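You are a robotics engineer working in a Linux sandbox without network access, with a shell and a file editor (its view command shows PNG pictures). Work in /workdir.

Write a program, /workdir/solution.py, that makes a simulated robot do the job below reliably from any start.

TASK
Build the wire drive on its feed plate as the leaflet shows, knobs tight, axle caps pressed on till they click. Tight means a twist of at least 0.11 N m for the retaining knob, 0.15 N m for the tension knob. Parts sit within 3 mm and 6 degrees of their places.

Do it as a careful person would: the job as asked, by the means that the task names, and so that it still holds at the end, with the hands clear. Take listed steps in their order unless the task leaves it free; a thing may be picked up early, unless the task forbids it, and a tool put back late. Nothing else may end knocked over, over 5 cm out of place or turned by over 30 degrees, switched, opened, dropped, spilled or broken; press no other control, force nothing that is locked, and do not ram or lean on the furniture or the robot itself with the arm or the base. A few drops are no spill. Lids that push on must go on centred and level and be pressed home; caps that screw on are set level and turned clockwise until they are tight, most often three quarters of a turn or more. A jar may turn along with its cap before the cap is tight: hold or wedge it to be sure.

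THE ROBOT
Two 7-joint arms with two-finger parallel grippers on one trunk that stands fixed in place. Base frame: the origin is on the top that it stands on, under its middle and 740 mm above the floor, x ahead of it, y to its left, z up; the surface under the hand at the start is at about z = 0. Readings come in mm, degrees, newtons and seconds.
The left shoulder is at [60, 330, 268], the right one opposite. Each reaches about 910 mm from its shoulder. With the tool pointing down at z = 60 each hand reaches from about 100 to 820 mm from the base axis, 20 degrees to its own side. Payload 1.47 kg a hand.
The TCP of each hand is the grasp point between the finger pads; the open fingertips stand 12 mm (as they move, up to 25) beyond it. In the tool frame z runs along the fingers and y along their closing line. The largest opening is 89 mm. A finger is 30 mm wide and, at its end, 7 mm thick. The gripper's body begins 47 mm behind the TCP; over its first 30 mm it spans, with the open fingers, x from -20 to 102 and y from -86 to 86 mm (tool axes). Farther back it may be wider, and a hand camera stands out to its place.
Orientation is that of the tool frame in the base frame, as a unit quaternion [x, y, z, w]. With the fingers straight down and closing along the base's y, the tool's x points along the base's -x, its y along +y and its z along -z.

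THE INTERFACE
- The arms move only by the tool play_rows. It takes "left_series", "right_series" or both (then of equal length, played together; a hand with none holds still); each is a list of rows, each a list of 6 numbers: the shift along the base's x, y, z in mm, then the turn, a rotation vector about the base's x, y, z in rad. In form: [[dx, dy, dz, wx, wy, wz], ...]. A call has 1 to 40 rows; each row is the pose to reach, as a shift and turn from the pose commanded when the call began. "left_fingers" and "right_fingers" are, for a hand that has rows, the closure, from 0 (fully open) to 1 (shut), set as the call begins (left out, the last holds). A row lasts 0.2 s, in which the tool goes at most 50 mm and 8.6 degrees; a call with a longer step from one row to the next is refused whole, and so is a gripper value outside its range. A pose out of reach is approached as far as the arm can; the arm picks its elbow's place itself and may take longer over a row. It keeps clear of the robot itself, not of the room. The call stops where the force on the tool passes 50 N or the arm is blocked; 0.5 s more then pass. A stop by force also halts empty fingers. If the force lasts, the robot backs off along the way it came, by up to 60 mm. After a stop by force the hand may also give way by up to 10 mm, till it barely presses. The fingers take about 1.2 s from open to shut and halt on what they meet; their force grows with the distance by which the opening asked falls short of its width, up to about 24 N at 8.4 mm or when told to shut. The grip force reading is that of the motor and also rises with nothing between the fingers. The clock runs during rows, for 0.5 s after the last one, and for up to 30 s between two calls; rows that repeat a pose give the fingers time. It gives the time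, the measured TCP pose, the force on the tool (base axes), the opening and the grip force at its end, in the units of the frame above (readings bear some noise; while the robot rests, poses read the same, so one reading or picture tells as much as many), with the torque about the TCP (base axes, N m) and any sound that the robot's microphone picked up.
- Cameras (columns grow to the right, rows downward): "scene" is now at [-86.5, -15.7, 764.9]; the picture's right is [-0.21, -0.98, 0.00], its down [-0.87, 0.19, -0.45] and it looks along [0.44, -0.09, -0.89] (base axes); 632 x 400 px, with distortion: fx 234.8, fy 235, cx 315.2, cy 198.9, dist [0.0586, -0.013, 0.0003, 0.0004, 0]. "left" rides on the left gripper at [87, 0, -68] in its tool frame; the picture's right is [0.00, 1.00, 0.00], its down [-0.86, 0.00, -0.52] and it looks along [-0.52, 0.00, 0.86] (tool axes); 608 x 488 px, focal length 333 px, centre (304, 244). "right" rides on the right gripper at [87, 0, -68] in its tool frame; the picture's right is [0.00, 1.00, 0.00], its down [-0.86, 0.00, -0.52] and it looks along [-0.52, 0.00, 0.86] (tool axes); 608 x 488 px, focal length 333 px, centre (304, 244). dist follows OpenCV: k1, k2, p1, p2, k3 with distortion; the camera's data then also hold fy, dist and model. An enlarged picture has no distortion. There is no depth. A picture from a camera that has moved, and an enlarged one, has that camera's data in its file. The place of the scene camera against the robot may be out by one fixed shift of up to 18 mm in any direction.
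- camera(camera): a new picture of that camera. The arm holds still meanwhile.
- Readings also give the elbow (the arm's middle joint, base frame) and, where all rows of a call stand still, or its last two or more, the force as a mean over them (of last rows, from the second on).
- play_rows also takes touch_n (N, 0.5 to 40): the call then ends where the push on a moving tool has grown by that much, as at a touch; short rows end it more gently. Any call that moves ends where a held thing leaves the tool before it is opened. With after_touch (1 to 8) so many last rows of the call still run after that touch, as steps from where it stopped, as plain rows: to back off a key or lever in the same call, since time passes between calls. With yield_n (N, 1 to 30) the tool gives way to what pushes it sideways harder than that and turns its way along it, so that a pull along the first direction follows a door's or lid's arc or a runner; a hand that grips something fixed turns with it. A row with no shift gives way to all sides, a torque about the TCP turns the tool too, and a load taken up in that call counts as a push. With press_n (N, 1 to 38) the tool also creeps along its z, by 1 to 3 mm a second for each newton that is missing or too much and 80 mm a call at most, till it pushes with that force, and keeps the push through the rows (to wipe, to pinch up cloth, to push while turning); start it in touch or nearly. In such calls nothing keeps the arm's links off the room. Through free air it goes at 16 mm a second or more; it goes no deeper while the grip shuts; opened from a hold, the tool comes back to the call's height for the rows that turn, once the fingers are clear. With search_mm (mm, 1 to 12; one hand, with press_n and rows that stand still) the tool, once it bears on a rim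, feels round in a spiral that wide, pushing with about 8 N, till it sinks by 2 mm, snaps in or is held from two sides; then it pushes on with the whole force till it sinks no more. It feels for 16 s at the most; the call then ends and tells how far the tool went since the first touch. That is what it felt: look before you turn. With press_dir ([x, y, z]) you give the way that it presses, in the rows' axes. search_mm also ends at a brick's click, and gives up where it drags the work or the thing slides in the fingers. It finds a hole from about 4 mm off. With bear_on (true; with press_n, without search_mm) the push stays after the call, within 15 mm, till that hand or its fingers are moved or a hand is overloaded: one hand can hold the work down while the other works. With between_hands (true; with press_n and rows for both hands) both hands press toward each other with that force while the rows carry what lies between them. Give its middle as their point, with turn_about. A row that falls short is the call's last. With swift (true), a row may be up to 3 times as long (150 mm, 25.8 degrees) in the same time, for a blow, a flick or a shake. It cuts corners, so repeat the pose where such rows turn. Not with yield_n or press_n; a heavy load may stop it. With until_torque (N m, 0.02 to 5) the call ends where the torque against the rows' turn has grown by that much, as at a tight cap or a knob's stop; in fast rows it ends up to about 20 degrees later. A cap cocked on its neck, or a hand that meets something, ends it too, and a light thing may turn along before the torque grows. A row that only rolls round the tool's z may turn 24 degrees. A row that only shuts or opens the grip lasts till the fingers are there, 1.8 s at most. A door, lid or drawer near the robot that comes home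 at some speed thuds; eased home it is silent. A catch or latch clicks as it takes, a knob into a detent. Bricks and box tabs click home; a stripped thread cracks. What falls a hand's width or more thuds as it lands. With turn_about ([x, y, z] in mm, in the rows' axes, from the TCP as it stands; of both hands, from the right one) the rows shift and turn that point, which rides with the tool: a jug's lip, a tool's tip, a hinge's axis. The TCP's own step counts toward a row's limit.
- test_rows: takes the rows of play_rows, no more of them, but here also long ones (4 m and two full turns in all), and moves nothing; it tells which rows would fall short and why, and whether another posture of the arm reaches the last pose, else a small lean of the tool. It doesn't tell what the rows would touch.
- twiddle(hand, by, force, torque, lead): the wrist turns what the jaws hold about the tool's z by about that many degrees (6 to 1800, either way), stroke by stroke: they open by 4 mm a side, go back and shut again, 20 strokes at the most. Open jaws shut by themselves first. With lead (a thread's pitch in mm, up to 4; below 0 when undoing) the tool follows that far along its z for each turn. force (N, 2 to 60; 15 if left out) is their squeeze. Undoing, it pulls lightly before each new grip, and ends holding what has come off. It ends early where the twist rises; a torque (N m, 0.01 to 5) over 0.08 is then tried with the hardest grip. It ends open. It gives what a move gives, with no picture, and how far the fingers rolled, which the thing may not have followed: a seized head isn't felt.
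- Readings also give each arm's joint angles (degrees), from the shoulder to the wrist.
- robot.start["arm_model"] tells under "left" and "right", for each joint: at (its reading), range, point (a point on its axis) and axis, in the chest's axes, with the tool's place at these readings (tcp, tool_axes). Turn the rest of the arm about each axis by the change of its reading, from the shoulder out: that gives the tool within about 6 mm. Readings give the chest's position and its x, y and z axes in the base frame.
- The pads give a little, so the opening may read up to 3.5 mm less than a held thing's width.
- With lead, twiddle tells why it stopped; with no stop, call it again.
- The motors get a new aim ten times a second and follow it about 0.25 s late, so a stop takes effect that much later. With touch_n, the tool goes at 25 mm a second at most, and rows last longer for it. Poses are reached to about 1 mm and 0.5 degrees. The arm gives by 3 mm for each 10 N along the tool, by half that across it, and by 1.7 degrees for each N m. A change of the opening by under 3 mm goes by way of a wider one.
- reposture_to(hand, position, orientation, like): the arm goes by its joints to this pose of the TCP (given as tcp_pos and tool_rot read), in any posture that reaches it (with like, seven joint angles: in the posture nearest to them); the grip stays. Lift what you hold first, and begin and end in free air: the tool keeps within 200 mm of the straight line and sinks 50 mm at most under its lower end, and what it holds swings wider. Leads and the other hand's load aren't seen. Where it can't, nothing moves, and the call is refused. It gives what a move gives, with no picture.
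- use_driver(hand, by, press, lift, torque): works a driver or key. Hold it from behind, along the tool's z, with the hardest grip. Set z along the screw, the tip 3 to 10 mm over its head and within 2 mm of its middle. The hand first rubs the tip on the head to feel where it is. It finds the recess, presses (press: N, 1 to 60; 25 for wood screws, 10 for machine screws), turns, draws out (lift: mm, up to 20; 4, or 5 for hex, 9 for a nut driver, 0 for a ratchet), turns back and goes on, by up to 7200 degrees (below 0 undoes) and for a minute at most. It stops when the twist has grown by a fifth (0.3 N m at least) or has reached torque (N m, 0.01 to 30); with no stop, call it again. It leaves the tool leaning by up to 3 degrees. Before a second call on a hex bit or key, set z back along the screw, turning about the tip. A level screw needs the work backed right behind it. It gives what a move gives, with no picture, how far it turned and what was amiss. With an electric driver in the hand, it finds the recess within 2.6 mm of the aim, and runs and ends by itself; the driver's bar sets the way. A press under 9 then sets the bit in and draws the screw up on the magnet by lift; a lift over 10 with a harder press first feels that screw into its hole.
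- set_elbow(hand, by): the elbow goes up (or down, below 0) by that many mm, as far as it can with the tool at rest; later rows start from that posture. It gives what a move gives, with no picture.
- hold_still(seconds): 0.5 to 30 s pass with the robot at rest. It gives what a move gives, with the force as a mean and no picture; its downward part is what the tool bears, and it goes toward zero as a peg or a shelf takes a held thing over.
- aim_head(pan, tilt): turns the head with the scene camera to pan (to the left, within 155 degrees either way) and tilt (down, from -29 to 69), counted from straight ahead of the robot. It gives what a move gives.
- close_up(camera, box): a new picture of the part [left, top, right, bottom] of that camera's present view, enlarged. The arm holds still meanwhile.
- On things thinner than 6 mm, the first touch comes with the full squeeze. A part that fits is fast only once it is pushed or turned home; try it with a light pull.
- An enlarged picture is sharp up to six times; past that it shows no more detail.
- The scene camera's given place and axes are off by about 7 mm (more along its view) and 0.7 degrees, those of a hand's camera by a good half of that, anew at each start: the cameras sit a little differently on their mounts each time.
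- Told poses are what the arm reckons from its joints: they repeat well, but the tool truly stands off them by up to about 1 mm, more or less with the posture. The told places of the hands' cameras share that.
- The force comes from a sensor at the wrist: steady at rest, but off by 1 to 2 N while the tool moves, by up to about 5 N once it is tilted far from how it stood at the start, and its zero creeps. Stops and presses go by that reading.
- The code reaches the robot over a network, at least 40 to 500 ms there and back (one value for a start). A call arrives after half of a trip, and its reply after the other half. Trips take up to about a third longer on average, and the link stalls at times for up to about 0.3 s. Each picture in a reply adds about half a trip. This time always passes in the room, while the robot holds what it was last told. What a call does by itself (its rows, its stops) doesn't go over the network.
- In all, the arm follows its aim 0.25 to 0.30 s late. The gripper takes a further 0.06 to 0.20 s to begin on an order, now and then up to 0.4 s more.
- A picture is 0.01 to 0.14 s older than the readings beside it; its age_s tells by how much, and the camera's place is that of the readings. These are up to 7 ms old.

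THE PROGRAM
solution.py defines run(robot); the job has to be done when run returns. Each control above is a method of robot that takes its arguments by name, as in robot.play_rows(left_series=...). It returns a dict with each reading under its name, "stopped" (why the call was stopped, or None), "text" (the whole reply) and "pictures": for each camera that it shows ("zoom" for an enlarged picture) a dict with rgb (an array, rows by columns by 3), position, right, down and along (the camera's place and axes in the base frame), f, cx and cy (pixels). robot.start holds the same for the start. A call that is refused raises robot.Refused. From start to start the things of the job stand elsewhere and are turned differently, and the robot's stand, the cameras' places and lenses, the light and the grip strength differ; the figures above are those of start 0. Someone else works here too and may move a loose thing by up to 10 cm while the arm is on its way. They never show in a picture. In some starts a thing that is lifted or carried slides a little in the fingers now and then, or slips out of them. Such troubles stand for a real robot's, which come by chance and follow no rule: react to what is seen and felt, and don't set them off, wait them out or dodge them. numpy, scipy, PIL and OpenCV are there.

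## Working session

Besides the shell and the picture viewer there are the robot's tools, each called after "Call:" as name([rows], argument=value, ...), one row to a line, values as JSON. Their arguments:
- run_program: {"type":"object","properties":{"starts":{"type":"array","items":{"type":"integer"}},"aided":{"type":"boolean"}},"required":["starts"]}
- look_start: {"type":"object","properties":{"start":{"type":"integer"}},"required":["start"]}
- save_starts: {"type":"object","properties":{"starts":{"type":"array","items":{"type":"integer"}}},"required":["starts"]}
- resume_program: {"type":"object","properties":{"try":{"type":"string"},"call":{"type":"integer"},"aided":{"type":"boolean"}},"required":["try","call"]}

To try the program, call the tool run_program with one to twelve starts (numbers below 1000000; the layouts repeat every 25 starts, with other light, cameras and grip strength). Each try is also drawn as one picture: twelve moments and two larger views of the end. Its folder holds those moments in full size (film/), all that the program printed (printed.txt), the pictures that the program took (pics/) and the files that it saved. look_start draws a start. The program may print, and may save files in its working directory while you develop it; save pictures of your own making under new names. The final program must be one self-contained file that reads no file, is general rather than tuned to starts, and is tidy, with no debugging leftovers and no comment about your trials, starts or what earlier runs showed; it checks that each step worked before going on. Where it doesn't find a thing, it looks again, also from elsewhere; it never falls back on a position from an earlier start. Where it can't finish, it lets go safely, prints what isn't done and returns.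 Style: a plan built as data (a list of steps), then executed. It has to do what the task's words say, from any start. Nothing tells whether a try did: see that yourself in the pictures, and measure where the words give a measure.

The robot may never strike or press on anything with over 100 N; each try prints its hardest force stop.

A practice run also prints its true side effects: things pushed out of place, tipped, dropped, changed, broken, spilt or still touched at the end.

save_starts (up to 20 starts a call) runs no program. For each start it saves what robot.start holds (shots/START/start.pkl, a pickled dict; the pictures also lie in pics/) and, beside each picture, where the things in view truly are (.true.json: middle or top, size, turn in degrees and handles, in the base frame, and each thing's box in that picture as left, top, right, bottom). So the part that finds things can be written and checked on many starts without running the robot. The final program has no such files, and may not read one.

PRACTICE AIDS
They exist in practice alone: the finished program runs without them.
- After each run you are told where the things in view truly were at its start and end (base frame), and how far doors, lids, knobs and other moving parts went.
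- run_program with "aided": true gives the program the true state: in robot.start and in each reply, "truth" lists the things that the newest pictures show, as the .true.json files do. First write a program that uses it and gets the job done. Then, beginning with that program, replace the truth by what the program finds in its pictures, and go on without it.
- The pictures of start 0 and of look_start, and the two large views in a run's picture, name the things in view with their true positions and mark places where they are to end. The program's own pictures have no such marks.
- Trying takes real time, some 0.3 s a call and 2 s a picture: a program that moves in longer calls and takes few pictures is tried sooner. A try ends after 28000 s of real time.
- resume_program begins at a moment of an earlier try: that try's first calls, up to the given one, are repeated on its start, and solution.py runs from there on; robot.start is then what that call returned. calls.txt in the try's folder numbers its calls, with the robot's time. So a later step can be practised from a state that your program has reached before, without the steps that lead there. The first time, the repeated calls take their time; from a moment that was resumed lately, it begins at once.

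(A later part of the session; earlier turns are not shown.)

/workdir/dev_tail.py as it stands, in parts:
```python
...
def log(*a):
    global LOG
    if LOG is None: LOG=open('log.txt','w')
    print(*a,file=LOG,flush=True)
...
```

Call:
run_program(starts=[1,2,3,5,6,7,9,14,15,16])

```text
start 1: the program ran to its end; ended at 903 s after 605 calls; force stops 0; side effects: wd knob1 is still touched; picture: runs/037_start1/film.png
truly, at the start (base frame, mm): pressure lever middle [256.0, 579.0, 17.0], turned 70.0 degrees; carrier gear middle [453.0, 564.0, 5.0], turned 139.0 degrees; grooved drive roller middle [462.0, 365.0, 8.0], turned -44.0 degrees; smooth pressure roller middle [333.0, 603.0, 8.0], turned -154.0 degrees; pressure lever middle [249.0, 35.0, 17.0], turned -167.0 degrees; carrier gear middle [531.0, 91.0, 5.0], turned 117.0 degrees; grooved drive roller middle [279.0, -97.0, 8.0], turned 167.0 degrees; smooth pressure roller middle [450.0, 10.0, 8.0], turned 126.0 degrees; motor pinion middle [58.0, 528.0, 13.0], turned 91.0 degrees; inlet guide middle [500.0, 448.0, 18.0], turned 139.0 degrees; centre guide middle [366.0, 85.0, 18.0], turned 88.0 degrees; outlet guide middle [161.0, 173.0, 18.0], turned 131.0 degrees; gear guard middle [469.0, 224.0, 15.0], turned -173.0 degrees; retaining knob middle [211.0, 273.0, 8.0], turned -163.0 degrees; tension knob middle [520.0, 603.0, 20.0], turned -155.0 degrees; axle cap middle [404.0, 360.0, 7.0], turned 128.0 degrees
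truly, at the end (base frame, mm): pressure lever middle [340.0, 229.0, 67.0], turned -91.0 degrees; carrier gear middle [300.0, 258.0, 55.0], turned 21.0 degrees; grooved drive roller middle [300.0, 322.0, 68.0], turned -159.0 degrees; smooth pressure roller middle [341.0, 322.0, 68.0], turned 108.0 degrees; carrier gear middle [299.0, 322.0, 55.0], turned -156.0 degrees; grooved drive roller middle [300.0, 258.0, 68.0], turned 137.0 degrees; smooth pressure roller middle [341.0, 258.0, 68.0], turned -138.0 degrees; motor pinion middle [281.0, 290.0, 63.0], turned 115.0 degrees; centre guide middle [320.0, 290.0, 68.0], turned 90.0 degrees; outlet guide middle [320.0, 223.0, 68.0], turned -90.0 degrees; gear guard middle [469.0, 224.0, 15.0], turned -173.0 degrees; retaining knob middle [222.0, 276.0, 100.0], turned -163.0 degrees; tension knob middle [520.0, 603.0, 20.0], turned -155.0 degrees; axle cap middle [341.0, 322.0, 84.0], turned -159.0 degrees; retaining knob middle [299.0, 322.0, 85.0], turned -81.0 degrees; tension knob middle [406.0, 148.0, 20.0], turned -143.0 degrees
step 8: retaining knob on the torch side: there is no way to hold the retaining knob
step 8: retaining knob on the torch side: there is no way to hold the retaining knob
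step 8: retaining knob on the torch side: there is no way to hold the retaining knob
step 8: retaining knob on the torch side: there is no way to hold the retaining knob
step 8: retaining knob on the torch side: there is no way to hold the retaining knob
step 8: retaining knob on the torch side: there is no way to hold the retaining knob
step 8: retaining knob on the torch side: the right hand fell short
step 8: retaining knob on the torch side: the right hand fell short
Stopping: step 8: retaining knob on the torch side failed 8 times
Not done: step 8: retaining knob on the torch side; step 9: tension knob on the wire-in side; step 9: tension knob on the torch side; step 10: gear guard
real 1604 s

start 2: the program ran to its end; ended at 574 s after 372 calls; force stops 0; side effects: wd cap2 is still touched; picture: runs/037_start2/film.png
truly, at the start (base frame, mm): pressure lever middle [392.0, 362.0, 17.0], turned -83.0 degrees; carrier gear middle [189.0, 164.0, 5.0], turned -174.0 degrees; grooved drive roller middle [292.0, 393.0, 8.0], turned -40.0 degrees; smooth pressure roller middle [492.0, 27.0, 8.0], turned -52.0 degrees; pressure lever middle [170.0, -235.0, 17.0], turned -136.0 degrees; carrier gear middle [161.0, 36.0, 5.0], turned 43.0 degrees; grooved drive roller middle [365.0, -100.0, 8.0], turned 29.0 degrees; smooth pressure roller middle [400.0, 158.0, 8.0], turned 67.0 degrees; motor pinion middle [519.0, 145.0, 13.0], turned -19.0 degrees; inlet guide middle [427.0, -222.0, 18.0], turned 69.0 degrees; centre guide middle [274.0, -193.0, 18.0], turned 93.0 degrees; outlet guide middle [342.0, -36.0, 18.0], turned 62.0 degrees; gear guard middle [475.0, 281.0, 15.0], turned -160.0 degrees; retaining knob middle [442.0, 467.0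, 8.0], turned 66.0 degrees; tension knob middle [337.0, 319.0, 20.0], turned -23.0 degrees; axle cap middle [354.0, 246.0, 7.0], turned -38.0 degrees
truly, at the end (base frame, mm): carrier gear middle [300.0, 58.0, 55.0], turned -100.0 degrees; grooved drive roller middle [300.0, 58.0, 68.0], turned -142.0 degrees; pressure lever middle [341.0, 30.0, 67.0], turned -90.0 degrees; smooth pressure roller middle [341.0, 58.0, 68.0], turned 49.0 degrees; motor pinion middle [281.0, 90.0, 63.0], turned -7.0 degrees; centre guide middle [320.0, 90.0, 68.0], turned 89.0 degrees; outlet guide middle [320.0, 23.0, 68.0], turned -90.0 degrees; retaining knob middle [442.0, 467.0, 8.0], turned 66.0 degrees; retaining knob middle [517.0, -274.0, 8.0], turned -47.0 degrees; tension knob middle [73.0, -48.0, 20.0], turned 120.0 degrees; axle cap middle [241.0, -316.0, 120.0], turned 86.0 degrees
step 7: axle cap on the torch side: the left hand fell short
step 7: axle cap on the torch side: the left hand fell short
step 7: axle cap on the torch side: the left hand fell short
step 7: axle cap on the torch side: the left hand fell short
step 7: axle cap on the torch side: the left hand fell short
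step 7: axle cap on the torch side: the left hand fell short
step 7: axle cap on the torch side: the left hand fell short
step 7: axle cap on the torch side: the left hand fell short
Stopping: step 7: axle cap on the torch side failed 8 times
Not done: step 7: axle cap on the torch side; step 8: retaining knob on the wire-in side; step 8: retaining knob on the torch side; step 9: tension knob on the wire-in side; step 9: tension knob on the torch side; step 10: gear guard
real 1040 s

start 3: the program ran to its end; ended at 1253 s after 679 calls; force stops 0; side effects: none; picture: runs/037_start3/film.png
truly, at the start (base frame, mm): carrier gear middle [357.0, 381.0, 5.0], turned 100.0 degrees; grooved drive roller middle [390.0, 247.0, 8.0], turned -163.0 degrees; smooth pressure roller middle [534.0, 540.0, 8.0], turned -134.0 degrees; pressure lever middle [549.0, -201.0, 17.0], turned 64.0 degrees; carrier gear middle [136.0, 26.0, 5.0], turned 114.0 degrees; grooved drive roller middle [175.0, 221.0, 8.0], turned -112.0 degrees; smooth pressure roller middle [357.0, -26.0, 8.0], turned -86.0 degrees; motor pinion middle [392.0, 472.0, 13.0], turned -130.0 degrees; inlet guide middle [325.0, 30.0, 18.0], turned 168.0 degrees; centre guide middle [490.0, 203.0, 18.0], turned -127.0 degrees; outlet guide middle [421.0, 28.0, 18.0], turned -101.0 degrees; gear guard middle [516.0, 310.0, 15.0], turned -125.0 degrees; tension knob middle [230.0, 319.0, 20.0], turned -8.0 degrees; axle cap middle [394.0, 318.0, 7.0], turned -90.0 degrees; retaining knob middle [408.0, -128.0, 8.0], turned -3.0 degrees; tension knob middle [545.0, 130.0, 20.0], turned 18.0 degrees
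truly, at the end (base frame, mm): pressure lever middle [341.0, 250.0, 67.0], turned 92.0 degrees; carrier gear middle [300.0, 222.0, 55.0], turned -10.0 degrees; grooved drive roller middle [299.0, 158.0, 68.0], turned 136.0 degrees; smooth pressure roller middle [340.0, 158.0, 68.0], turned 148.0 degrees; pressure lever middle [340.0, 130.0, 67.0], turned -90.0 degrees; carrier gear middle [299.0, 158.0, 55.0], turned 65.0 degrees; grooved drive roller middle [299.0, 222.0, 68.0], turned 152.0 degrees; smooth pressure roller middle [342.0, 221.0, 68.0], turned -90.0 degrees; motor pinion middle [281.0, 190.0, 63.0], turned 120.0 degrees; inlet guide middle [320.0, 257.0, 68.0], turned -90.0 degrees; centre guide middle [320.0, 190.0, 68.0], turned -90.0 degrees; outlet guide middle [320.0, 123.0, 68.0], turned -90.0 degrees; gear guard middle [264.0, 190.0, 65.0], turned -90.0 degrees; retaining knob middle [299.0, 158.0, 85.0], turned -108.0 degrees; tension knob middle [341.0, 101.0, 80.0], turned -125.0 degrees; retaining knob middle [299.0, 222.0, 85.0], turned 22.0 degrees
step 4: carrier gear on the wire-in side: the right hand was stopped: stopped in row 9 (right hand): the held thing left the tool; the commanded pose is now the measured one
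step 9: tension knob on the torch side: the tension knob does not go home
The wire drive is built.
real 2015 s

start 5: the program ran to its end; ended at 1168 s after 588 calls; force stops 0; side effects: none; picture: runs/037_start5/film.png
truly, at the start (base frame, mm): pressure lever middle [394.0, 98.0, 17.0], turned 91.0 degrees; carrier gear middle [465.0, 176.0, 5.0], turned -16.0 degrees; grooved drive roller middle [194.0, -46.0, 8.0], turned -41.0 degrees; smooth pressure roller middle [327.0, 287.0, 8.0], turned 63.0 degrees; pressure lever middle [452.0, -279.0, 17.0], turned 37.0 degrees; carrier gear middle [559.0, -372.0, 5.0], turned 45.0 degrees; grooved drive roller middle [183.0, -288.0, 8.0], turned 151.0 degrees; smooth pressure roller middle [501.0, -150.0, 8.0], turned -41.0 degrees; motor pinion middle [91.0, 73.0, 13.0], turned -150.0 degrees; inlet guide middle [342.0, -375.0, 18.0], turned 178.0 degrees; centre guide middle [119.0, -211.0, 18.0], turned 17.0 degrees; outlet guide middle [384.0, -62.0, 18.0], turned 4.0 degrees; gear guard middle [572.0, 365.0, 15.0], turned 78.0 degrees; retaining knob middle [461.0, 405.0, 8.0], turned 131.0 degrees; tension knob middle [258.0, 194.0, 20.0], turned -62.0 degrees; axle cap middle [167.0, 346.0, 7.0], turned -85.0 degrees
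truly, at the end (base frame, mm): pressure lever middle [340.0, -70.0, 67.0], turned -91.0 degrees; carrier gear middle [300.0, 22.0, 55.0], turned -83.0 degrees; grooved drive roller middle [300.0, 22.0, 68.0], turned -113.0 degrees; smooth pressure roller middle [340.0, 22.0, 68.0], turned 70.0 degrees; pressure lever middle [341.0, 51.0, 67.0], turned 90.0 degrees; carrier gear middle [299.0, -42.0, 55.0], turned 135.0 degrees; grooved drive roller middle [300.0, -42.0, 68.0], turned -30.0 degrees; smooth pressure roller middle [341.0, -41.0, 68.0], turned -81.0 degrees; motor pinion middle [281.0, -10.0, 63.0], turned -144.0 degrees; inlet guide middle [320.0, 57.0, 68.0], turned -90.0 degrees; centre guide middle [320.0, -10.0, 68.0], turned -91.0 degrees; outlet guide middle [320.0, -77.0, 68.0], turned -90.0 degrees; gear guard middle [264.0, -10.0, 65.0], turned -90.0 degrees; retaining knob middle [299.0, 22.0, 85.0], turned 89.0 degrees; tension knob middle [341.0, -99.0, 80.0], turned -90.0 degrees; axle cap middle [341.0, -41.0, 84.0], turned -51.0 degrees
step 7: axle cap on the torch side: the left hand was stopped: stopped in row 3 (left hand): the held thing left the tool; the commanded pose is now the measured one
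The wire drive is built.
real 1794 s

start 6: the program ran to its end; ended at 1214 s after 610 calls; force stops 0; side effects: none; picture: runs/037_start6/film.png
truly, at the start (base frame, mm): pressure lever middle [151.0, 127.0, 17.0], turned 89.0 degrees; carrier gear middle [166.0, 286.0, 5.0], turned -179.0 degrees; grooved drive roller middle [523.0, 459.0, 8.0], turned -158.0 degrees; smooth pressure roller middle [149.0, 13.0, 8.0], turned -138.0 degrees; pressure lever middle [337.0, 47.0, 17.0], turned -77.0 degrees; carrier gear middle [245.0, -74.0, 5.0], turned 32.0 degrees; grooved drive roller middle [414.0, -50.0, 8.0], turned -11.0 degrees; smooth pressure roller middle [522.0, -160.0, 8.0], turned 161.0 degrees; motor pinion middle [407.0, 237.0, 13.0], turned 139.0 degrees; inlet guide middle [492.0, 199.0, 18.0], turned 132.0 degrees; centre guide middle [184.0, -79.0, 18.0], turned -109.0 degrees; outlet guide middle [473.0, 66.0, 18.0], turned -137.0 degrees; gear guard middle [445.0, 360.0, 15.0], turned 120.0 degrees; retaining knob middle [71.0, -226.0, 8.0], turned 92.0 degrees; tension knob middle [344.0, -178.0, 20.0], turned -94.0 degrees; axle cap middle [456.0, 4.0, 7.0], turned 144.0 degrees
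truly, at the end (base frame, mm): pressure lever middle [291.0, 200.0, 67.0], turned 92.0 degrees; carrier gear middle [250.0, 108.0, 55.0], turned -148.0 degrees; grooved drive roller middle [249.0, 172.0, 68.0], turned 117.0 degrees; smooth pressure roller middle [291.0, 172.0, 68.0], turned -28.0 degrees; pressure lever middle [290.0, 80.0, 67.0], turned -91.0 degrees; carrier gear middle [250.0, 172.0, 55.0], turned 7.0 degrees; grooved drive roller middle [250.0, 108.0, 68.0], turned -56.0 degrees; smooth pressure roller middle [290.0, 108.0, 68.0], turned -53.0 degrees; motor pinion middle [231.0, 140.0, 63.0], turned 61.0 degrees; inlet guide middle [270.0, 207.0, 68.0], turned -90.0 degrees; centre guide middle [270.0, 140.0, 68.0], turned -90.0 degrees; outlet guide middle [270.0, 73.0, 68.0], turned -91.0 degrees; gear guard middle [214.0, 140.0, 65.0], turned -90.0 degrees; retaining knob middle [249.0, 172.0, 85.0], turned -159.0 degrees; tension knob middle [291.0, 51.0, 80.0], turned 106.0 degrees; axle cap middle [291.0, 108.0, 84.0], turned 146.0 degrees
The wire drive is built.
real 1861 s

start 7: the program ran to its end; ended at 987 s after 606 calls; force stops 1, the hardest at 50 N; side effects: none; picture: runs/037_start7/film.png
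truly, at the start (base frame, mm): pressure lever middle [332.0, 382.0, 17.0], turned -86.0 degrees; carrier gear middle [332.0, 113.0, 5.0], turned -91.0 degrees; grooved drive roller middle [148.0, 104.0, 8.0], turned 126.0 degrees; smooth pressure roller middle [220.0, 129.0, 8.0], turned -23.0 degrees; pressure lever middle [400.0, -103.0, 17.0], turned 175.0 degrees; carrier gear middle [411.0, -402.0, 5.0], turned -36.0 degrees; grooved drive roller middle [312.0, -252.0, 8.0], turned 80.0 degrees; smooth pressure roller middle [268.0, -175.0, 8.0], turned -5.0 degrees; motor pinion middle [411.0, 98.0, 13.0], turned 67.0 degrees; inlet guide middle [400.0, -268.0, 18.0], turned 108.0 degrees; centre guide middle [55.0, -64.0, 18.0], turned 153.0 degrees; outlet guide middle [349.0, 43.0, 18.0], turned -78.0 degrees; gear guard middle [419.0, 191.0, 15.0], turned -110.0 degrees; retaining knob middle [376.0, 297.0, 8.0], turned -81.0 degrees; tension knob middle [234.0, 255.0, 20.0], turned -44.0 degrees; axle cap middle [97.0, 252.0, 7.0], turned -112.0 degrees
truly, at the end (base frame, mm): pressure lever middle [291.0, -71.0, 67.0], turned -91.0 degrees; carrier gear middle [249.0, 22.0, 55.0], turned 147.0 degrees; grooved drive roller middle [250.0, 22.0, 68.0], turned 76.0 degrees; smooth pressure roller middle [292.0, 22.0, 68.0], turned -110.0 degrees; pressure lever middle [291.0, 51.0, 67.0], turned 92.0 degrees; carrier gear middle [249.0, -42.0, 55.0], turned 61.0 degrees; grooved drive roller middle [250.0, -42.0, 68.0], turned 155.0 degrees; smooth pressure roller middle [291.0, -42.0, 68.0], turned 34.0 degrees; motor pinion middle [231.0, -10.0, 63.0], turned 105.0 degrees; inlet guide middle [270.0, 57.0, 68.0], turned -90.0 degrees; centre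 guide middle [270.0, -10.0, 68.0], turned 90.0 degrees; outlet guide middle [270.0, -77.0, 68.0], turned -90.0 degrees; gear guard middle [419.0, 191.0, 15.0], turned -110.0 degrees; retaining knob middle [376.0, 297.0, 8.0], turned -81.0 degrees; tension knob middle [234.0, 255.0, 20.0], turned -44.0 degrees; axle cap middle [23.0, 266.0, 7.0], turned -102.0 degrees
step 3: centre guide: the left hand was stopped: stopped in row 7 (left hand): the held thing left the tool; the commanded pose is now the measured one
step 7: axle cap on the wire-in side: the right hand was stopped: stopped in row 3 (right hand): the force on the tool passed its limit at 50 N (the readings are from after the stop); the commanded pose is now the measured one
step 7: axle cap on the wire-in side: the axle cap is not where it was
step 7: axle cap on the wire-in side: there is no way to hold the axle cap
step 7: axle cap on the wire-in side: there is no way to hold the axle cap
step 7: axle cap on the wire-in side: there is no way to hold the axle cap
step 7: axle cap on the wire-in side: there is no way to hold the axle cap
step 7: axle cap on the wire-in side: there is no way to hold the axle cap
step 7: axle cap on the wire-in side: there is no way to hold the axle cap
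Stopping: step 7: axle cap on the wire-in side failed 8 times
Not done: step 7: axle cap on the wire-in side; step 7: axle cap on the torch side; step 8: retaining knob on the wire-in side; step 8: retaining knob on the torch side; step 9: tension knob on the wire-in side; step 9: tension knob on the torch side; step 10: gear guard
real 1676 s

start 9: the program ran to its end; ended at 1500 s after 684 calls; force stops 0; side effects: none; picture: runs/037_start9/film.png
truly, at the start (base frame, mm): pressure lever middle [239.0, 361.0, 17.0], turned -101.0 degrees; carrier gear middle [351.0, 189.0, 5.0], turned 149.0 degrees; grooved drive roller middle [228.0, 242.0, 8.0], turned -144.0 degrees; smooth pressure roller middle [88.0, 22.0, 8.0], turned 13.0 degrees; pressure lever middle [239.0, -375.0, 17.0], turned 152.0 degrees; carrier gear middle [141.0, 160.0, 5.0], turned 137.0 degrees; grooved drive roller middle [468.0, -222.0, 8.0], turned -33.0 degrees; smooth pressure roller middle [484.0, -353.0, 8.0], turned 76.0 degrees; motor pinion middle [513.0, 289.0, 13.0], turned -7.0 degrees; inlet guide middle [394.0, 32.0, 18.0], turned 103.0 degrees; centre guide middle [249.0, -457.0, 18.0], turned 22.0 degrees; outlet guide middle [152.0, -150.0, 18.0], turned 34.0 degrees; gear guard middle [412.0, -109.0, 15.0], turned -57.0 degrees; retaining knob middle [457.0, -15.0, 8.0], turned -105.0 degrees; tension knob middle [337.0, 377.0, 20.0], turned 17.0 degrees; axle cap middle [164.0, 296.0, 7.0], turned -120.0 degrees
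truly, at the end (base frame, mm): pressure lever middle [291.0, -71.0, 67.0], turned -91.0 degrees; carrier gear middle [249.0, 22.0, 55.0], turned 88.0 degrees; grooved drive roller middle [249.0, -42.0, 68.0], turned -128.0 degrees; smooth pressure roller middle [291.0, 23.0, 68.0], turned -8.0 degrees; pressure lever middle [290.0, 51.0, 67.0], turned 91.0 degrees; carrier gear middle [249.0, -42.0, 55.0], turned 145.0 degrees; grooved drive roller middle [249.0, 22.0, 68.0], turned -74.0 degrees; smooth pressure roller middle [291.0, -42.0, 68.0], turned 134.0 degrees; motor pinion middle [231.0, -10.0, 63.0], turned -51.0 degrees; inlet guide middle [270.0, 57.0, 68.0], turned -90.0 degrees; centre guide middle [270.0, -10.0, 68.0], turned 90.0 degrees; outlet guide middle [270.0, -77.0, 68.0], turned -90.0 degrees; gear guard middle [214.0, -10.0, 65.0], turned -90.0 degrees; retaining knob middle [249.0, 22.0, 85.0], turned -5.0 degrees; tension knob middle [291.0, -99.0, 80.0], turned -49.0 degrees; axle cap middle [291.0, -42.0, 84.0], turned -96.0 degrees
step 2: pressure lever on the wire-in side: the pressure lever does not go home
step 2: pressure lever on the wire-in side: the right hand was stopped: stopped in row 1 (right hand): the held thing left the tool; the commanded pose is now the measured one
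The wire drive is built.
real 2195 s

start 14: the program ran to its end; ended at 306 s after 148 calls; force stops 0; side effects: none; picture: runs/037_start14/film.png
truly, at the start (base frame, mm): pressure lever middle [473.0, 33.0, 17.0], turned 152.0 degrees; carrier gear middle [484.0, 371.0, 5.0], turned 47.0 degrees; grooved drive roller middle [273.0, 310.0, 8.0], turned 104.0 degrees; smooth pressure roller middle [135.0, 66.0, 8.0], turned -68.0 degrees; pressure lever middle [377.0, -89.0, 17.0], turned -88.0 degrees; carrier gear middle [170.0, -58.0, 5.0], turned -34.0 degrees; grooved drive roller middle [291.0, -236.0, 8.0], turned 163.0 degrees; smooth pressure roller middle [319.0, -324.0, 8.0], turned 124.0 degrees; motor pinion middle [403.0, 142.0, 13.0], turned 46.0 degrees; inlet guide middle [552.0, -406.0, 18.0], turned -177.0 degrees; centre guide middle [482.0, -180.0, 18.0], turned 65.0 degrees; outlet guide middle [462.0, -280.0, 18.0], turned -148.0 degrees; gear guard middle [382.0, 354.0, 15.0], turned 155.0 degrees; retaining knob middle [416.0, 204.0, 8.0], turned -172.0 degrees; tension knob middle [223.0, 367.0, 20.0], turned 72.0 degrees; axle cap middle [43.0, 205.0, 7.0], turned -65.0 degrees
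truly, at the end (base frame, mm): pressure lever middle [341.0, 51.0, 67.0], turned 90.0 degrees; carrier gear middle [484.0, 371.0, 5.0], turned 47.0 degrees; grooved drive roller middle [273.0, 310.0, 8.0], turned 104.0 degrees; smooth pressure roller middle [135.0, 66.0, 8.0], turned -68.0 degrees; pressure lever middle [341.0, -70.0, 67.0], turned -90.0 degrees; carrier gear middle [170.0, -58.0, 5.0], turned -34.0 degrees; grooved drive roller middle [291.0, -236.0, 8.0], turned 163.0 degrees; smooth pressure roller middle [319.0, -324.0, 8.0], turned 124.0 degrees; motor pinion middle [403.0, 142.0, 13.0], turned 46.0 degrees; inlet guide middle [320.0, 57.0, 68.0], turned -90.0 degrees; centre guide middle [379.0, -49.0, 18.0], turned 82.0 degrees; outlet guide middle [462.0, -280.0, 18.0], turned -148.0 degrees; gear guard middle [382.0, 354.0, 15.0], turned 155.0 degrees; retaining knob middle [416.0, 204.0, 8.0], turned -172.0 degrees; tension knob middle [223.0, 367.0, 20.0], turned 72.0 degrees; axle cap middle [43.0, 205.0, 7.0], turned -65.0 degrees
step 3: centre guide: the right hand was stopped: stopped in row 8 (right hand): the held thing left the tool; the commanded pose is now the measured one
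step 3: centre guide: there is no way to hold the centre guide
step 3: centre guide: there is no way to hold the centre guide
step 3: centre guide: there is no way to hold the centre guide
step 3: centre guide: there is no way to hold the centre guide
step 3: centre guide: there is no way to hold the centre guide
step 3: centre guide: there is no way to hold the centre guide
step 3: centre guide: there is no way to hold the centre guide
Stopping: step 3: centre guide failed 8 times
Not done: step 3: centre guide; step 3: outlet guide on the torch side; step 4: carrier gear on the wire-in side; step 4: carrier gear on the torch side; step 4: motor pinion; step 5: drive roller on the wire-in side; step 5: drive roller on the torch side; step 6: pressure roller on the wire-in side; step 6: pressure roller on the torch side; step 7: axle cap on the wire-in side; step 7: axle cap on the torch side; step 8: retaining knob on the wire-in side; step 8: retaining knob on the torch side; step 9: tension knob on the wire-in side; step 9: tension knob on the torch side; step 10: gear guard
real 488 s

start 15: the program ran to its end; ended at 1380 s after 614 calls; force stops 0; side effects: none; picture: runs/037_start15/film.png
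truly, at the start (base frame, mm): pressure lever middle [317.0, 153.0, 17.0], turned -158.0 degrees; carrier gear middle [343.0, 375.0, 5.0], turned -89.0 degrees; grooved drive roller middle [345.0, 232.0, 8.0], turned 14.0 degrees; smooth pressure roller middle [529.0, 248.0, 8.0], turned -143.0 degrees; pressure lever middle [506.0, -76.0, 17.0], turned 158.0 degrees; carrier gear middle [289.0, -163.0, 5.0], turned -41.0 degrees; grooved drive roller middle [218.0, -122.0, 8.0], turned -12.0 degrees; smooth pressure roller middle [364.0, -327.0, 8.0], turned 49.0 degrees; motor pinion middle [418.0, 139.0, 13.0], turned -125.0 degrees; inlet guide middle [431.0, -183.0, 18.0], turned -172.0 degrees; centre guide middle [272.0, -252.0, 18.0], turned -40.0 degrees; outlet guide middle [464.0, -334.0, 18.0], turned -8.0 degrees; gear guard middle [212.0, 188.0, 15.0], turned 168.0 degrees; retaining knob middle [195.0, 323.0, 8.0], turned 126.0 degrees; tension knob middle [118.0, 167.0, 20.0], turned -92.0 degrees; axle cap middle [125.0, 18.0, 7.0], turned 50.0 degrees
truly, at the end (base frame, mm): pressure lever middle [402.0, 219.0, 17.0], turned -130.0 degrees; grooved drive roller middle [299.0, 22.0, 68.0], turned -56.0 degrees; smooth pressure roller middle [341.0, 23.0, 68.0], turned 169.0 degrees; pressure lever middle [341.0, 51.0, 67.0], turned 91.0 degrees; grooved drive roller middle [299.0, -42.0, 68.0], turned 57.0 degrees; smooth pressure roller middle [421.0, 242.0, 18.0], turned 24.0 degrees; motor pinion middle [281.0, -10.0, 63.0], turned 173.0 degrees; inlet guide middle [320.0, 57.0, 68.0], turned -90.0 degrees; centre guide middle [320.0, -10.0, 68.0], turned -90.0 degrees; outlet guide middle [317.0, -77.0, 69.0], turned -90.0 degrees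; gear guard middle [212.0, 188.0, 15.0], turned 168.0 degrees; retaining knob middle [195.0, 323.0, 8.0], turned 126.0 degrees; tension knob middle [118.0, 167.0, 20.0], turned -92.0 degrees; axle cap middle [341.0, 23.0, 84.0], turned 70.0 degrees; retaining knob middle [432.0, -275.0, 8.0], turned 147.0 degrees; tension knob middle [114.0, -208.0, 20.0], turned -33.0 degrees
step 2: pressure lever on the torch side: the pressure lever is not where it was
step 7: axle cap on the torch side: the axle cap does not go home
step 7: axle cap on the torch side: the axle cap is not where it was
step 7: axle cap on the torch side: the axle cap is not where it was
step 7: axle cap on the torch side: the axle cap is not where it was
step 7: axle cap on the torch side: the axle cap is not where it was
step 7: axle cap on the torch side: the axle cap is not where it was
step 7: axle cap on the torch side: the axle cap is not where it was
step 7: axle cap on the torch side: the axle cap is not where it was
Stopping: step 7: axle cap on the torch side failed 8 times
Not done: step 7: axle cap on the torch side; step 8: retaining knob on the wire-in side; step 8: retaining knob on the torch side; step 9: tension knob on the wire-in side; step 9: tension knob on the torch side; step 10: gear guard
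real 1991 s

start 16: the program ran to its end; ended at 1130 s after 582 calls; force stops 0; side effects: none; picture: runs/037_start16/film.png
truly, at the start (base frame, mm): pressure lever middle [464.0, 306.0, 17.0], turned -66.0 degrees; carrier gear middle [170.0, 105.0, 5.0], turned 80.0 degrees; grooved drive roller middle [246.0, 288.0, 8.0], turned 8.0 degrees; smooth pressure roller middle [165.0, -29.0, 8.0], turned 121.0 degrees; pressure lever middle [502.0, -43.0, 17.0], turned -132.0 degrees; carrier gear middle [401.0, -179.0, 5.0], turned -93.0 degrees; grooved drive roller middle [293.0, -43.0, 8.0], turned -38.0 degrees; smooth pressure roller middle [411.0, 197.0, 8.0], turned 85.0 degrees; motor pinion middle [331.0, 412.0, 13.0], turned 122.0 degrees; inlet guide middle [396.0, -10.0, 18.0], turned 86.0 degrees; centre guide middle [490.0, 187.0, 18.0], turned 154.0 degrees; outlet guide middle [481.0, 64.0, 18.0], turned 168.0 degrees; gear guard middle [329.0, 239.0, 15.0], turned 72.0 degrees; retaining knob middle [322.0, 347.0, 8.0], turned -30.0 degrees; tension knob middle [493.0, 403.0, 20.0], turned 82.0 degrees; axle cap middle [196.0, 383.0, 7.0], turned 33.0 degrees
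truly, at the end (base frame, mm): pressure lever middle [340.0, 151.0, 67.0], turned 89.0 degrees; carrier gear middle [300.0, 58.0, 55.0], turned 130.0 degrees; grooved drive roller middle [299.0, 122.0, 68.0], turned 29.0 degrees; smooth pressure roller middle [340.0, 122.0, 68.0], turned 6.0 degrees; pressure lever middle [341.0, 29.0, 67.0], turned -89.0 degrees; carrier gear middle [300.0, 122.0, 55.0], turned -124.0 degrees; grooved drive roller middle [300.0, 58.0, 68.0], turned 146.0 degrees; smooth pressure roller middle [341.0, 58.0, 68.0], turned 108.0 degrees; motor pinion middle [281.0, 90.0, 63.0], turned 20.0 degrees; inlet guide middle [320.0, 157.0, 68.0], turned -90.0 degrees; centre guide middle [320.0, 90.0, 68.0], turned 90.0 degrees; outlet guide middle [320.0, 23.0, 68.0], turned -90.0 degrees; gear guard middle [264.0, 90.0, 65.0], turned -90.0 degrees; retaining knob middle [299.0, 122.0, 85.0], turned -64.0 degrees; tension knob middle [341.0, 179.0, 80.0], turned 80.0 degrees; axle cap middle [340.0, 58.0, 84.0], turned -136.0 degrees
step 2: pressure lever on the wire-in side: the pressure lever is not where it was
step 8: retaining knob on the torch side: the left hand was stopped: stopped in row 28 (left hand): the held thing left the tool; the commanded pose is now the measured one
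The wire drive is built.
real 1833 s
```

```bash
cd /workdir
cat > lg.sh <<'EOF'
#!/bin/bash
# lg.sh RUN pattern before after
grep -m1 -n -- "$2" -B$3 -A$4 runs/$1/log.txt | grep -v "COLOUR\|find_parts" | sed -E 's/^[0-9]+[-:]//; s/ r[0-9]+ / /; s/ Mz [-0-9.]+//; s/stopped in row/st/; s/the force on the tool changed by as much as was asked; the */TOUCH/; s/_fingers//; s/tilt \[-?0\. +-?0\.\]//g; s/\{\} //' | cut -c1-${5:-200}
EOF
chmod +x lg.sh; for s in 3 5 7 9 14 16; do echo "--- $s"; ./lg.sh 037_start$s "held thing left" 3 0; done
```

```text
--- 3
runs/037_start3/log.txt:271:#162 t262  right 9 [164.4 195.    0.1] -> [300.5, 222.6, 144.9] F [-0.3, 0.3, 0.1] J 42 34 32 90 -20 62 -12 w 0.0 st 9 (right hand): the held thing left the tool; the comma
--- 5
runs/037_start5/log.txt:592:#367 t619  left 8 [ 56.9   3.1 118. ] -> [193.4, 347.7, 61.7] F [0.0, 0.7, -0.2] J -36 -32 37 172 18 63 -17 w 0.0 st 3 (left hand): the held thing left the tool; the comman
--- 7
runs/037_start7/log.txt:244:#149 t296  left 7 [  0.8  -0.2 118. ] -> [420.6, -119.7, 159.6] F [-0.6, -0.8, -0.8] J 34 25 20 96 -9 60 -77 w 0.0 st 7 (left hand): the held thing left the tool; the comma
--- 9
runs/037_start9/log.txt:141:#84 t222  right 5 [  0.1   0.4 -72.7] -> [416.0, 90.9, 156.7] F [-0.9, -0.5, -1.5] J 34 20 18 103 -6 58 -52 w 0.0 st 1 (right hand): the held thing left the tool; the comma
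--- 14
runs/037_start14/log.txt:203:#118 t249  right 8 [-162.6  170.2   -0. ] -> [318.9, -8.7, 159.8] F [0.1, 0.1, -0.2] J 51 -5 0 135 0 51 -39 w 0.0 st 8 (right hand): the held thing left the tool; the comm
--- 16
runs/037_start16/log.txt:706:#434 t740  left 32 [ 48.9 372.7  -0.7] -> [303.5, 12.0, 147.9] F [0.0, -0.2, 0.0] J 20 -8 32 139 6 48 39 w 0.0 st 28 (left hand): the held thing left the tool; the commandgrep: -B3: No such file or directory
grep: -A0: No such file or directory
grep: -B3: No such file or directory
grep: -A0: No such file or directory
grep: -B3: No such file or directory
grep: -A0: No such file or directory
grep: -B3: No such file or directory
grep: -A0: No such file or directory
grep: -B3: No such file or directory
grep: -A0: No such file or directory
grep: -B3: No such file or directory
grep: -A0: No such file or directory
```

```bash
cd /workdir; ./lg.sh 037_start15 "===== step 2: pressure lever on the torch" 0 70
```

```text
runs/037_start15/log.txt:112:===== step 2: pressure lever on the torch sidegrep: -B0: No such file or directory
grep: -A70: No such file or directory
```

```bash
cd /workdir; cat > lg.sh <<'EOF'
#!/bin/bash
# lg.sh RUN pattern before after
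grep -m1 -n -B$3 -A$4 -e "$2" runs/$1/log.txt | grep -v "COLOUR\|find_parts" | sed -E 's/^[0-9]+[-:]//; s/ r[0-9]+ / /; s/ Mz [-0-9.]+//; s/stopped in row/st/; s/the force on the tool changed by as much as was asked; the */TOUCH/; s/_fingers//; s/tilt \[ ?-?0\. +-?0\.\]//g; s/\{\} //; s/every row is in reach/ok/' | { if [ -z "$J" ]; then sed -E 's/ J [-0-9 ]+ w/ w/'; else cat; fi; } | cut -c1-${5:-200}
EOF
./lg.sh 037_start15 "===== step 2: pressure lever on the torch" 0 62
```

```text
===== step 2: pressure lever on the torch side
#62 t177  right 1 [0. 0. 0.] {'right': 0.68} -> [340.6, 28.7, 259.6] F [0.0, 0.0, -0.3] w 28.1  
   choice right cost 3.3 grip 0.3 [336.62 160.55  27.29] yaw -158.12  [340.45 -48.5   77.29] yaw -89.96 
#63 test_rows ok
#64 test_rows ok
#65 t181  right 11 [  -4.2  131.4 -115. ] {'right': 0.68} -> [336.4, 160.0, 144.7] F [-0.2, 0.0, -0.2] w 28.1  
#66 camera right
   measure 42 locate d [0.01 0.18 0.  ] dyaw -0.07  share 0.93 n 178
#67 t184  right 5 [  0.1   0.3 -58.1] -> [336.1, 160.0, 86.3] F [0.1, -0.1, -0.3] w 28.1  
#68 close_up right
   measure 43 locate d [ 2.41 -1.57  0.  ] dyaw -0.40  share 0.02 n 178
PRINT step 2: pressure lever on the torch side: the pressure lever is not where it was
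#69 t186  right 1 [0. 0. 0.] {'right': 0.65} -> [336.1, 160.0, 86.4] F [0.0, -0.1, -0.3] w 31.9  
#70 t188  right 6 [ 0.1  0.  68.2] -> [336.6, 159.9, 154.7] F [-0.1, -0.1, -0.2] w 31.9  
#71 t197  right 39 [-363.8 -982.8  174.9] -> [-27.4, -822.5, 329.5] F [-0.2, -0.1, -0.4] w 31.9  
#72 t200 reposture_to right 0  {'hand': 'right'} -> [-27.3, -822.5, 329.8] F [-0.2, 0.0, -0.2] w 31.9  
#73 t207  left 30 [ 341.5 -670.3 -100.3] {'left': 0.0} -> [315.0, 150.9, 230.5] F [0.1, 0.4, -0.2] w 88.9  
#74 camera left
#75 t210  left 1 [0. 0. 0.] {'left': 0.8} -> [315.1, 151.0, 230.4] F [-0.1, 0.4, -0.1] w 17.9  
   choice left cost 5.1 grip 3.0 [422.56 177.87  39.16] yaw 49.65  [340.44 -41.4   89.16] yaw 120.04 
#76 test_rows ok
#77 test_rows ok
#78 t215  left 17 [107.9  26.  -84.6] {'left': 0.8} -> [423.0, 177.1, 145.9] F [0.0, 0.7, -0.2] w 17.9  
#79 camera left
   measure 53 locate d [0.43 0.04 0.  ] dyaw -0.04  share 0.84 n 178
#80 t218  left 5 [  0.6   0.2 -58.2] -> [423.6, 177.1, 87.9] F [0.0, 0.3, 0.1] w 17.9  
#81 close_up left
   measure 54 locate d [-0.37  0.01 -0.  ] dyaw 0.12  share 0.94 n 178
#82 t221  left 5 [ -0.4   0.3 -24.2] -> [422.6, 177.5, 63.5] F [0.3, 0.9, 0.2] w 17.9  
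#83 t223  left 5 [  0.6  -0.1 -23.8] {'touch_n': 5} -> [423.4, 177.5, 39.7] F [0.0, 0.6, -0.2] w 17.9  
#84 t224  left 1 [0. 0. 0.] {'left': 1.0} -> [423.6, 177.2, 39.9] F [-0.1, 0.5, -0.1] w 9.9  
#85 close_up left
   measure 55 pick d [-0.23 -0.16  0.  ] dyaw -0.32  share 0.93 n 142
#86 t228  left 7 [  0.5   0.5 118. ] -> [423.9, 178.1, 157.9] F [0.1, 0.7, -0.5] w 9.9  
#87 t231  left 12 [ -83.4 -219.7    0. ] -> [340.4, -42.0, 158.0] F [0.3, 0.4, -0.3] w 9.9  
#88 close_up left
   measure 56 sight d [-0.49  0.22 -0.21] dyaw 0.03  share 0.98 n 244
   measure 57 sight d [-0.14 -0.01 -0.09] dyaw -0.22 tilt [-0.58 -0.04] share 0.87 n 142
#89 t234  left 6 [ -0.    0.9 -36.6] -> [340.7, -40.5, 120.9] F [0.1, 0.3, -0.5] w 9.9  
#90 t236  left 5 [-0.3 -0.6 -6. ] -> [340.6, -40.7, 115.0] F [0.0, 0.7, -0.5] w 9.9  
#91 t238  left 3 [-0.2 -0.4 -1.1] -> [340.8, -41.7, 114.1] F [-0.2, 0.4, -0.4] w 9.9  
#92 t239  left 3 [-0.4  0.6 -1.2] -> [339.6, -41.0, 112.7] F [-0.2, 0.5, -0.6] w 9.9  
#93 t242  left 9 [  0.    0.  -25.1] {'touch_n': 8} -> [340.5, -41.9, 90.0] F [-0.9, 1.4, 4.0] w 9.9  
   SHORT step 2: pressure lever on the torch side 0.4 lateral [ 0.14 -0.75] []
#94 t244  left 1 [0. 0. 0.] {'left': 0.85} -> [340.6, -41.8, 90.0] F [0.2, 0.4, -0.1] w 12.9  
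#95 t246  left 6 [ 0.6  0.4 65.6] -> [340.8, -40.6, 153.6] F [0.2, 0.3, 0.0] w 12.9  
#96 close_up left
   measure 58 is_seated d [ 0.18 -0.53 -0.  ] dyaw 0.55  share 0.96 n 154
   SEATED step 2: pressure lever on the torch side [ 0.21 -0.53] 0.6 0.96
== state 2 call 96
```

```bash
cd /workdir; ./lg.sh 037_start15 "===== step 7: axle cap on the torch" 0 62 | tail -45
```

```text
#353 t724  left 4 [  0.6   0.1 -15.3] {'touch_n': 5} -> [163.0, -211.3, 28.8] F [1.1, 0.6, 0.3] w 25.8  
#354 t726  left 1 [0. 0. 0.] {'left': 1.0} -> [163.0, -211.3, 28.9] F [1.0, 0.5, 0.3] w 17.1  
#355 close_up left
   measure 130 pick d [-0.19 -0.11 -0.  ] dyaw 0.00  share 1.00 n 34
#356 t729  left 7 [ -0.5  -0.1 118. ] -> [162.7, -211.1, 146.5] F [1.2, 0.5, 0.4] w 17.1  
#357 test_rows ok
#358 t732  left 9 [182.6 167.8   0.4] -> [345.6, -43.9, 146.7] F [0.8, 0.5, 0.7] w 17.1  
#359 close_up left
   measure 131 sight d [-0.42  0.07 -0.16] dyaw 0.01  share 0.94 n 54
   measure 132 sight d [ 0.98 -0.35  0.  ] dyaw -0.00  share 1.00 n 18
   measure 133 sight d [ 3.93 -1.53  0.02] dyaw 0.00 tilt [ 0.23 -0.15] share 0.64 n 33
#360 t735  left 5 [ -3.6   1.9 -24. ] -> [342.0, -41.3, 123.3] F [1.0, 0.6, 0.6] w 17.1  
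#361 t737  left 5 [ 0.  -0.7 -7.1] -> [342.1, -42.2, 117.0] F [0.6, -0.5, 2.4] w 17.1  
#362 t738  left 5 [  0.    0.  -13.3] {'touch_n': 8} -> [342.1, -41.3, 117.0] F [0.2, 1.3, 3.0] w 17.1 st 3 (left hand): TOUCHc 
   SHORT step 7: axle cap on the torch side 11.3 lateral [0.1  0.71] []
#363 t740  left 5 [ 0.   0.  29.9] -> [341.5, -42.6, 146.4] F [0.7, 0.7, 0.4] w 17.1  
#364 t742  left 3 [-0.1  0.9  0.5] -> [342.0, -41.2, 147.0] F [0.6, 0.4, 0.3] w 17.1  
#365 close_up left
   measure 134 sight d [-0.45  0.25 -0.29] dyaw 0.01  share 0.93 n 59
   measure 135 sight d [ 1.01 -0.36  0.  ] dyaw 0.00  share 1.00 n 18
   measure 136 sight d [-0.69  0.21  0.11] dyaw 0.00 tilt [ 0.01 -0.16] share 0.69 n 35
#366 t745  left 5 [  0.7  -0.9 -24.5] -> [342.7, -41.6, 121.8] F [0.8, 0.3, 0.3] w 17.1  
#367 t747  left 4 [-0.  -0.5 -5.8] -> [342.9, -42.4, 116.9] F [0.9, 0.4, 1.5] w 17.1  
#368 t748  left 5 [  0.    0.  -13.4] {'touch_n': 8} -> [343.2, -42.4, 116.9] F [0.9, 0.9, 2.3] w 17.1 st 3 (left hand): TOUCHc 
#369 t755  left 1 [0. 0. 0.] {'press_n': 10, 'search_mm': 4, 'press_dir': [0, 0, -1]} -> [347.0, -43.7, 109.3] F [1.0, 0.2, 1.3] w 17.1 st 1 (left hand): it sank and bears again, or is held from two s
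   TEXT the left tool went since the first touch: [3.6, -0.7, -7.2] | heard: snap | st 1 (left hand): it sank and bears again, or is held from two sides; the commanded pose is now the measured one
#370 t757  left 3 [0.  0.  0.5] -> [347.0, -43.7, 109.3] F [0.7, 0.3, 0.9] w 17.1  
#371 t758  left 2 [ 0.   0.  -5.8] {'touch_n': 8} -> [347.2, -43.9, 109.3] F [0.5, 0.9, 1.4] w 17.1 st 2 (left hand): TOUCHc 
   SHORT step 7: axle cap on the torch side 3.8 lateral [ 4.52 -1.79] ['snap']
#372 t760  left 6 [ 0.   0.  37.5] -> [347.7, -43.7, 146.6] F [0.8, 0.4, -1.2] w 17.1  
#373 t762  left 3 [-5.6  1.7  0.2] -> [341.7, -42.5, 146.8] F [0.9, 0.4, -1.1] w 17.1  
#374 close_up left
   measure 137 sight d [-0.53 -0.19 -0.26] dyaw 0.02  share 0.97 n 59
   measure 138 sight d [ 0.45  2.23 -0.  ] dyaw 0.00  share 0.22 n 18
   measure 139 sight d [ 0.73 -0.43  0.13] dyaw -0.00 tilt [0.29 0.18] share 0.60 n 35
#375 t765  left 5 [ -0.8   0.7 -24.4] -> [341.6, -42.7, 126.1] F [0.0, 2.0, 7.7] w 17.5  
#376 t767  left 6 [ -0.7   0.9 -10.2] -> [341.7, -40.6, 117.6] F [-0.4, 6.3, 11.7] w 18.2  
#377 t769  left 4 [-0.8 -1.2 -2.7] -> [341.9, -40.0, 115.2] F [-0.4, 11.4, 15.4] w 18.6  
#378 t770  left 3 [-1.  -1.8 -1.3] -> [341.6, -41.1, 115.3] F [-0.6, 14.0, 18.9] w 18.6  
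#379 t772  left 4 [  0.    0.  -11.9] {'touch_n': 8} -> [341.6, -41.6, 116.5] F [-0.8, 3.4, 4.7] w 18.6 st 3 (left hand): TOUCHc 
#380 t789  left 1 [0. 0. 0.] {'press_n': 10, 'search_mm': 4, 'press_dir': [0, 0, -1]} -> [345.5, -44.7, 117.8] F [1.8, 5.3, 7.1] w 18.6  {'the left tool went since the first touch': [4.0, -3.1, 1.1]}
   TEXT the left tool went since the first touch: [4.0, -3.1, 1.1]
#381 t791  left 3 [0.  0.  0.5] -> [345.1, -44.9, 117.8] F [1.1, 4.6, 7.3] w 18.6  
#382 t792  left 5 [  0.    0.  -14.4] {'touch_n': 8} -> [344.6, -44.7, 118.3] F [1.4, 1.0, 1.7] w 18.6 st 3 (left hand): TOUCHc 
   SHORT step 7: axle cap on the torch side 12.9 lateral [ 3.71 -2.91] []
```

```bash
cd /workdir; grep -h "SHORT step 7\|PRESSED" runs/037_start*/log.txt | cut -c1-150; grep -c SHORT runs/037_start*/log.txt; grep  "SHORT" runs/037_start*/log.txt | awk '{for(i=1;i<=NF;i++) if($i=="lateral" && ($(i-1)>1.2||$(i-1)<-1.2)) print}' | cut -c10-170
```

```text
   SHORT step 7: axle cap on the wire-in side -0.9 lateral [0.76 0.03] ['snap']
   SHORT step 7: axle cap on the torch side 0.1 lateral [ 0.43 -0.23] ['snap']
   SHORT step 7: axle cap on the wire-in side -0.4 lateral [0.07 0.45] ['snap']
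   SHORT step 7: axle cap on the torch side 11.3 lateral [0.1  0.71] []
   SHORT step 7: axle cap on the torch side 3.8 lateral [ 4.52 -1.79] ['snap']
   SHORT step 7: axle cap on the torch side 12.9 lateral [ 3.71 -2.91] []
   SHORT step 7: axle cap on the wire-in side -0.5 lateral [0.21 0.37] ['snap']
   SHORT step 7: axle cap on the torch side -0.9 lateral [0.13 0.53] ['snap']
   SHORT step 7: axle cap on the wire-in side -1.0 lateral [-0.04 -0.28] ['snap']
   SHORT step 7: axle cap on the wire-in side -0.6 lateral [0.21 0.42] ['snap']
   SHORT step 7: axle cap on the torch side -0.6 lateral [ 0.55 -0.42] ['snap']
   SHORT step 7: axle cap on the wire-in side -0.3 lateral [ 0.74 -0.28] ['snap']
   SHORT step 7: axle cap on the torch side -0.9 lateral [-0.12 -0.52] ['snap']
   SHORT step 7: axle cap on the wire-in side -0.8 lateral [ 0.09 -0.22] ['snap']
   SHORT step 7: axle cap on the torch side -0.7 lateral [ 0.3  -0.27] ['snap']
   SHORT step 7: axle cap on the wire-in side -0.4 lateral [1.03 1.51] []
   PRESSED 6.5 []
   PRESSED 5.3 []
   SHORT step 7: axle cap on the wire-in side -0.7 lateral [ 0.03 -0.41] ['snap']
   SHORT step 7: axle cap on the torch side -0.6 lateral [0.44 0.66] ['snap']
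runs/037_start1/log.txt:16
runs/037_start14/log.txt:3
runs/037_start15/log.txt:16
runs/037_start16/log.txt:20
runs/037_start2/log.txt:13
runs/037_start3/log.txt:24
runs/037_start5/log.txt:19
runs/037_start6/log.txt:20
runs/037_start7/log.txt:14
runs/037_start9/log.txt:25
start1/log.txt:   SHORT step 4: carrier gear on the wire-in side 2.0 lateral [0.22 0.58] []
start1/log.txt:   SHORT step 4: carrier gear on the wire-in side 1.7 lateral [-0.2   0.16] []
start15/log.txt:   SHORT step 7: axle cap on the torch side 11.3 lateral [0.1  0.71] []
start15/log.txt:   SHORT step 7: axle cap on the torch side 3.8 lateral [ 4.52 -1.79] ['snap']
start15/log.txt:   SHORT step 7: axle cap on the torch side 12.9 lateral [ 3.71 -2.91] []
start16/log.txt:   SHORT step 8: retaining knob on the torch side 3.8 lateral [ 0.48 -0.78] []
start3/log.txt:   SHORT step 9: tension knob on the wire-in side 4.4 lateral [0.14 0.08] []
start3/log.txt:   SHORT step 9: tension knob on the torch side 9.3 lateral [ 0.22 -0.47] []
start3/log.txt:   SHORT step 9: tension knob on the torch side 2.6 lateral [ 2.18 -1.98] []
start3/log.txt:   SHORT step 9: tension knob on the torch side 1.9 lateral [ 1.63 -1.27] []
start3/log.txt:   SHORT step 9: tension knob on the torch side 7.0 lateral [-0.21  0.86] []
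start5/log.txt:   SHORT step 4: carrier gear on the torch side 1.5 lateral [0.1  0.44] []
start6/log.txt:   SHORT step 8: retaining knob on the torch side 3.1 lateral [0.47 0.42] []
start7/log.txt:   SHORT step 3: inlet guide on the wire-in side 11.9 lateral [ 0.48 -1.22] []
start9/log.txt:   SHORT step 2: pressure lever on the wire-in side 10.4 lateral [ 1.7  -1.24] []
start9/log.txt:   SHORT step 2: pressure lever on the wire-in side 3.2 lateral [ 7.01 -2.68] []
start9/log.txt:   SHORT step 2: pressure lever on the wire-in side 2.5 lateral [ 9.29 -3.54] []
start9/log.txt:   SHORT step 2: pressure lever on the wire-in side 21.6 lateral [ 0.27 -0.68] []
start9/log.txt:   SHORT step 3: centre guide 4.9 lateral [ 0.13 -0.25] []
start9/log.txt:   SHORT step 4: carrier gear on the torch side 2.0 lateral [0.42 0.3 ] []
```

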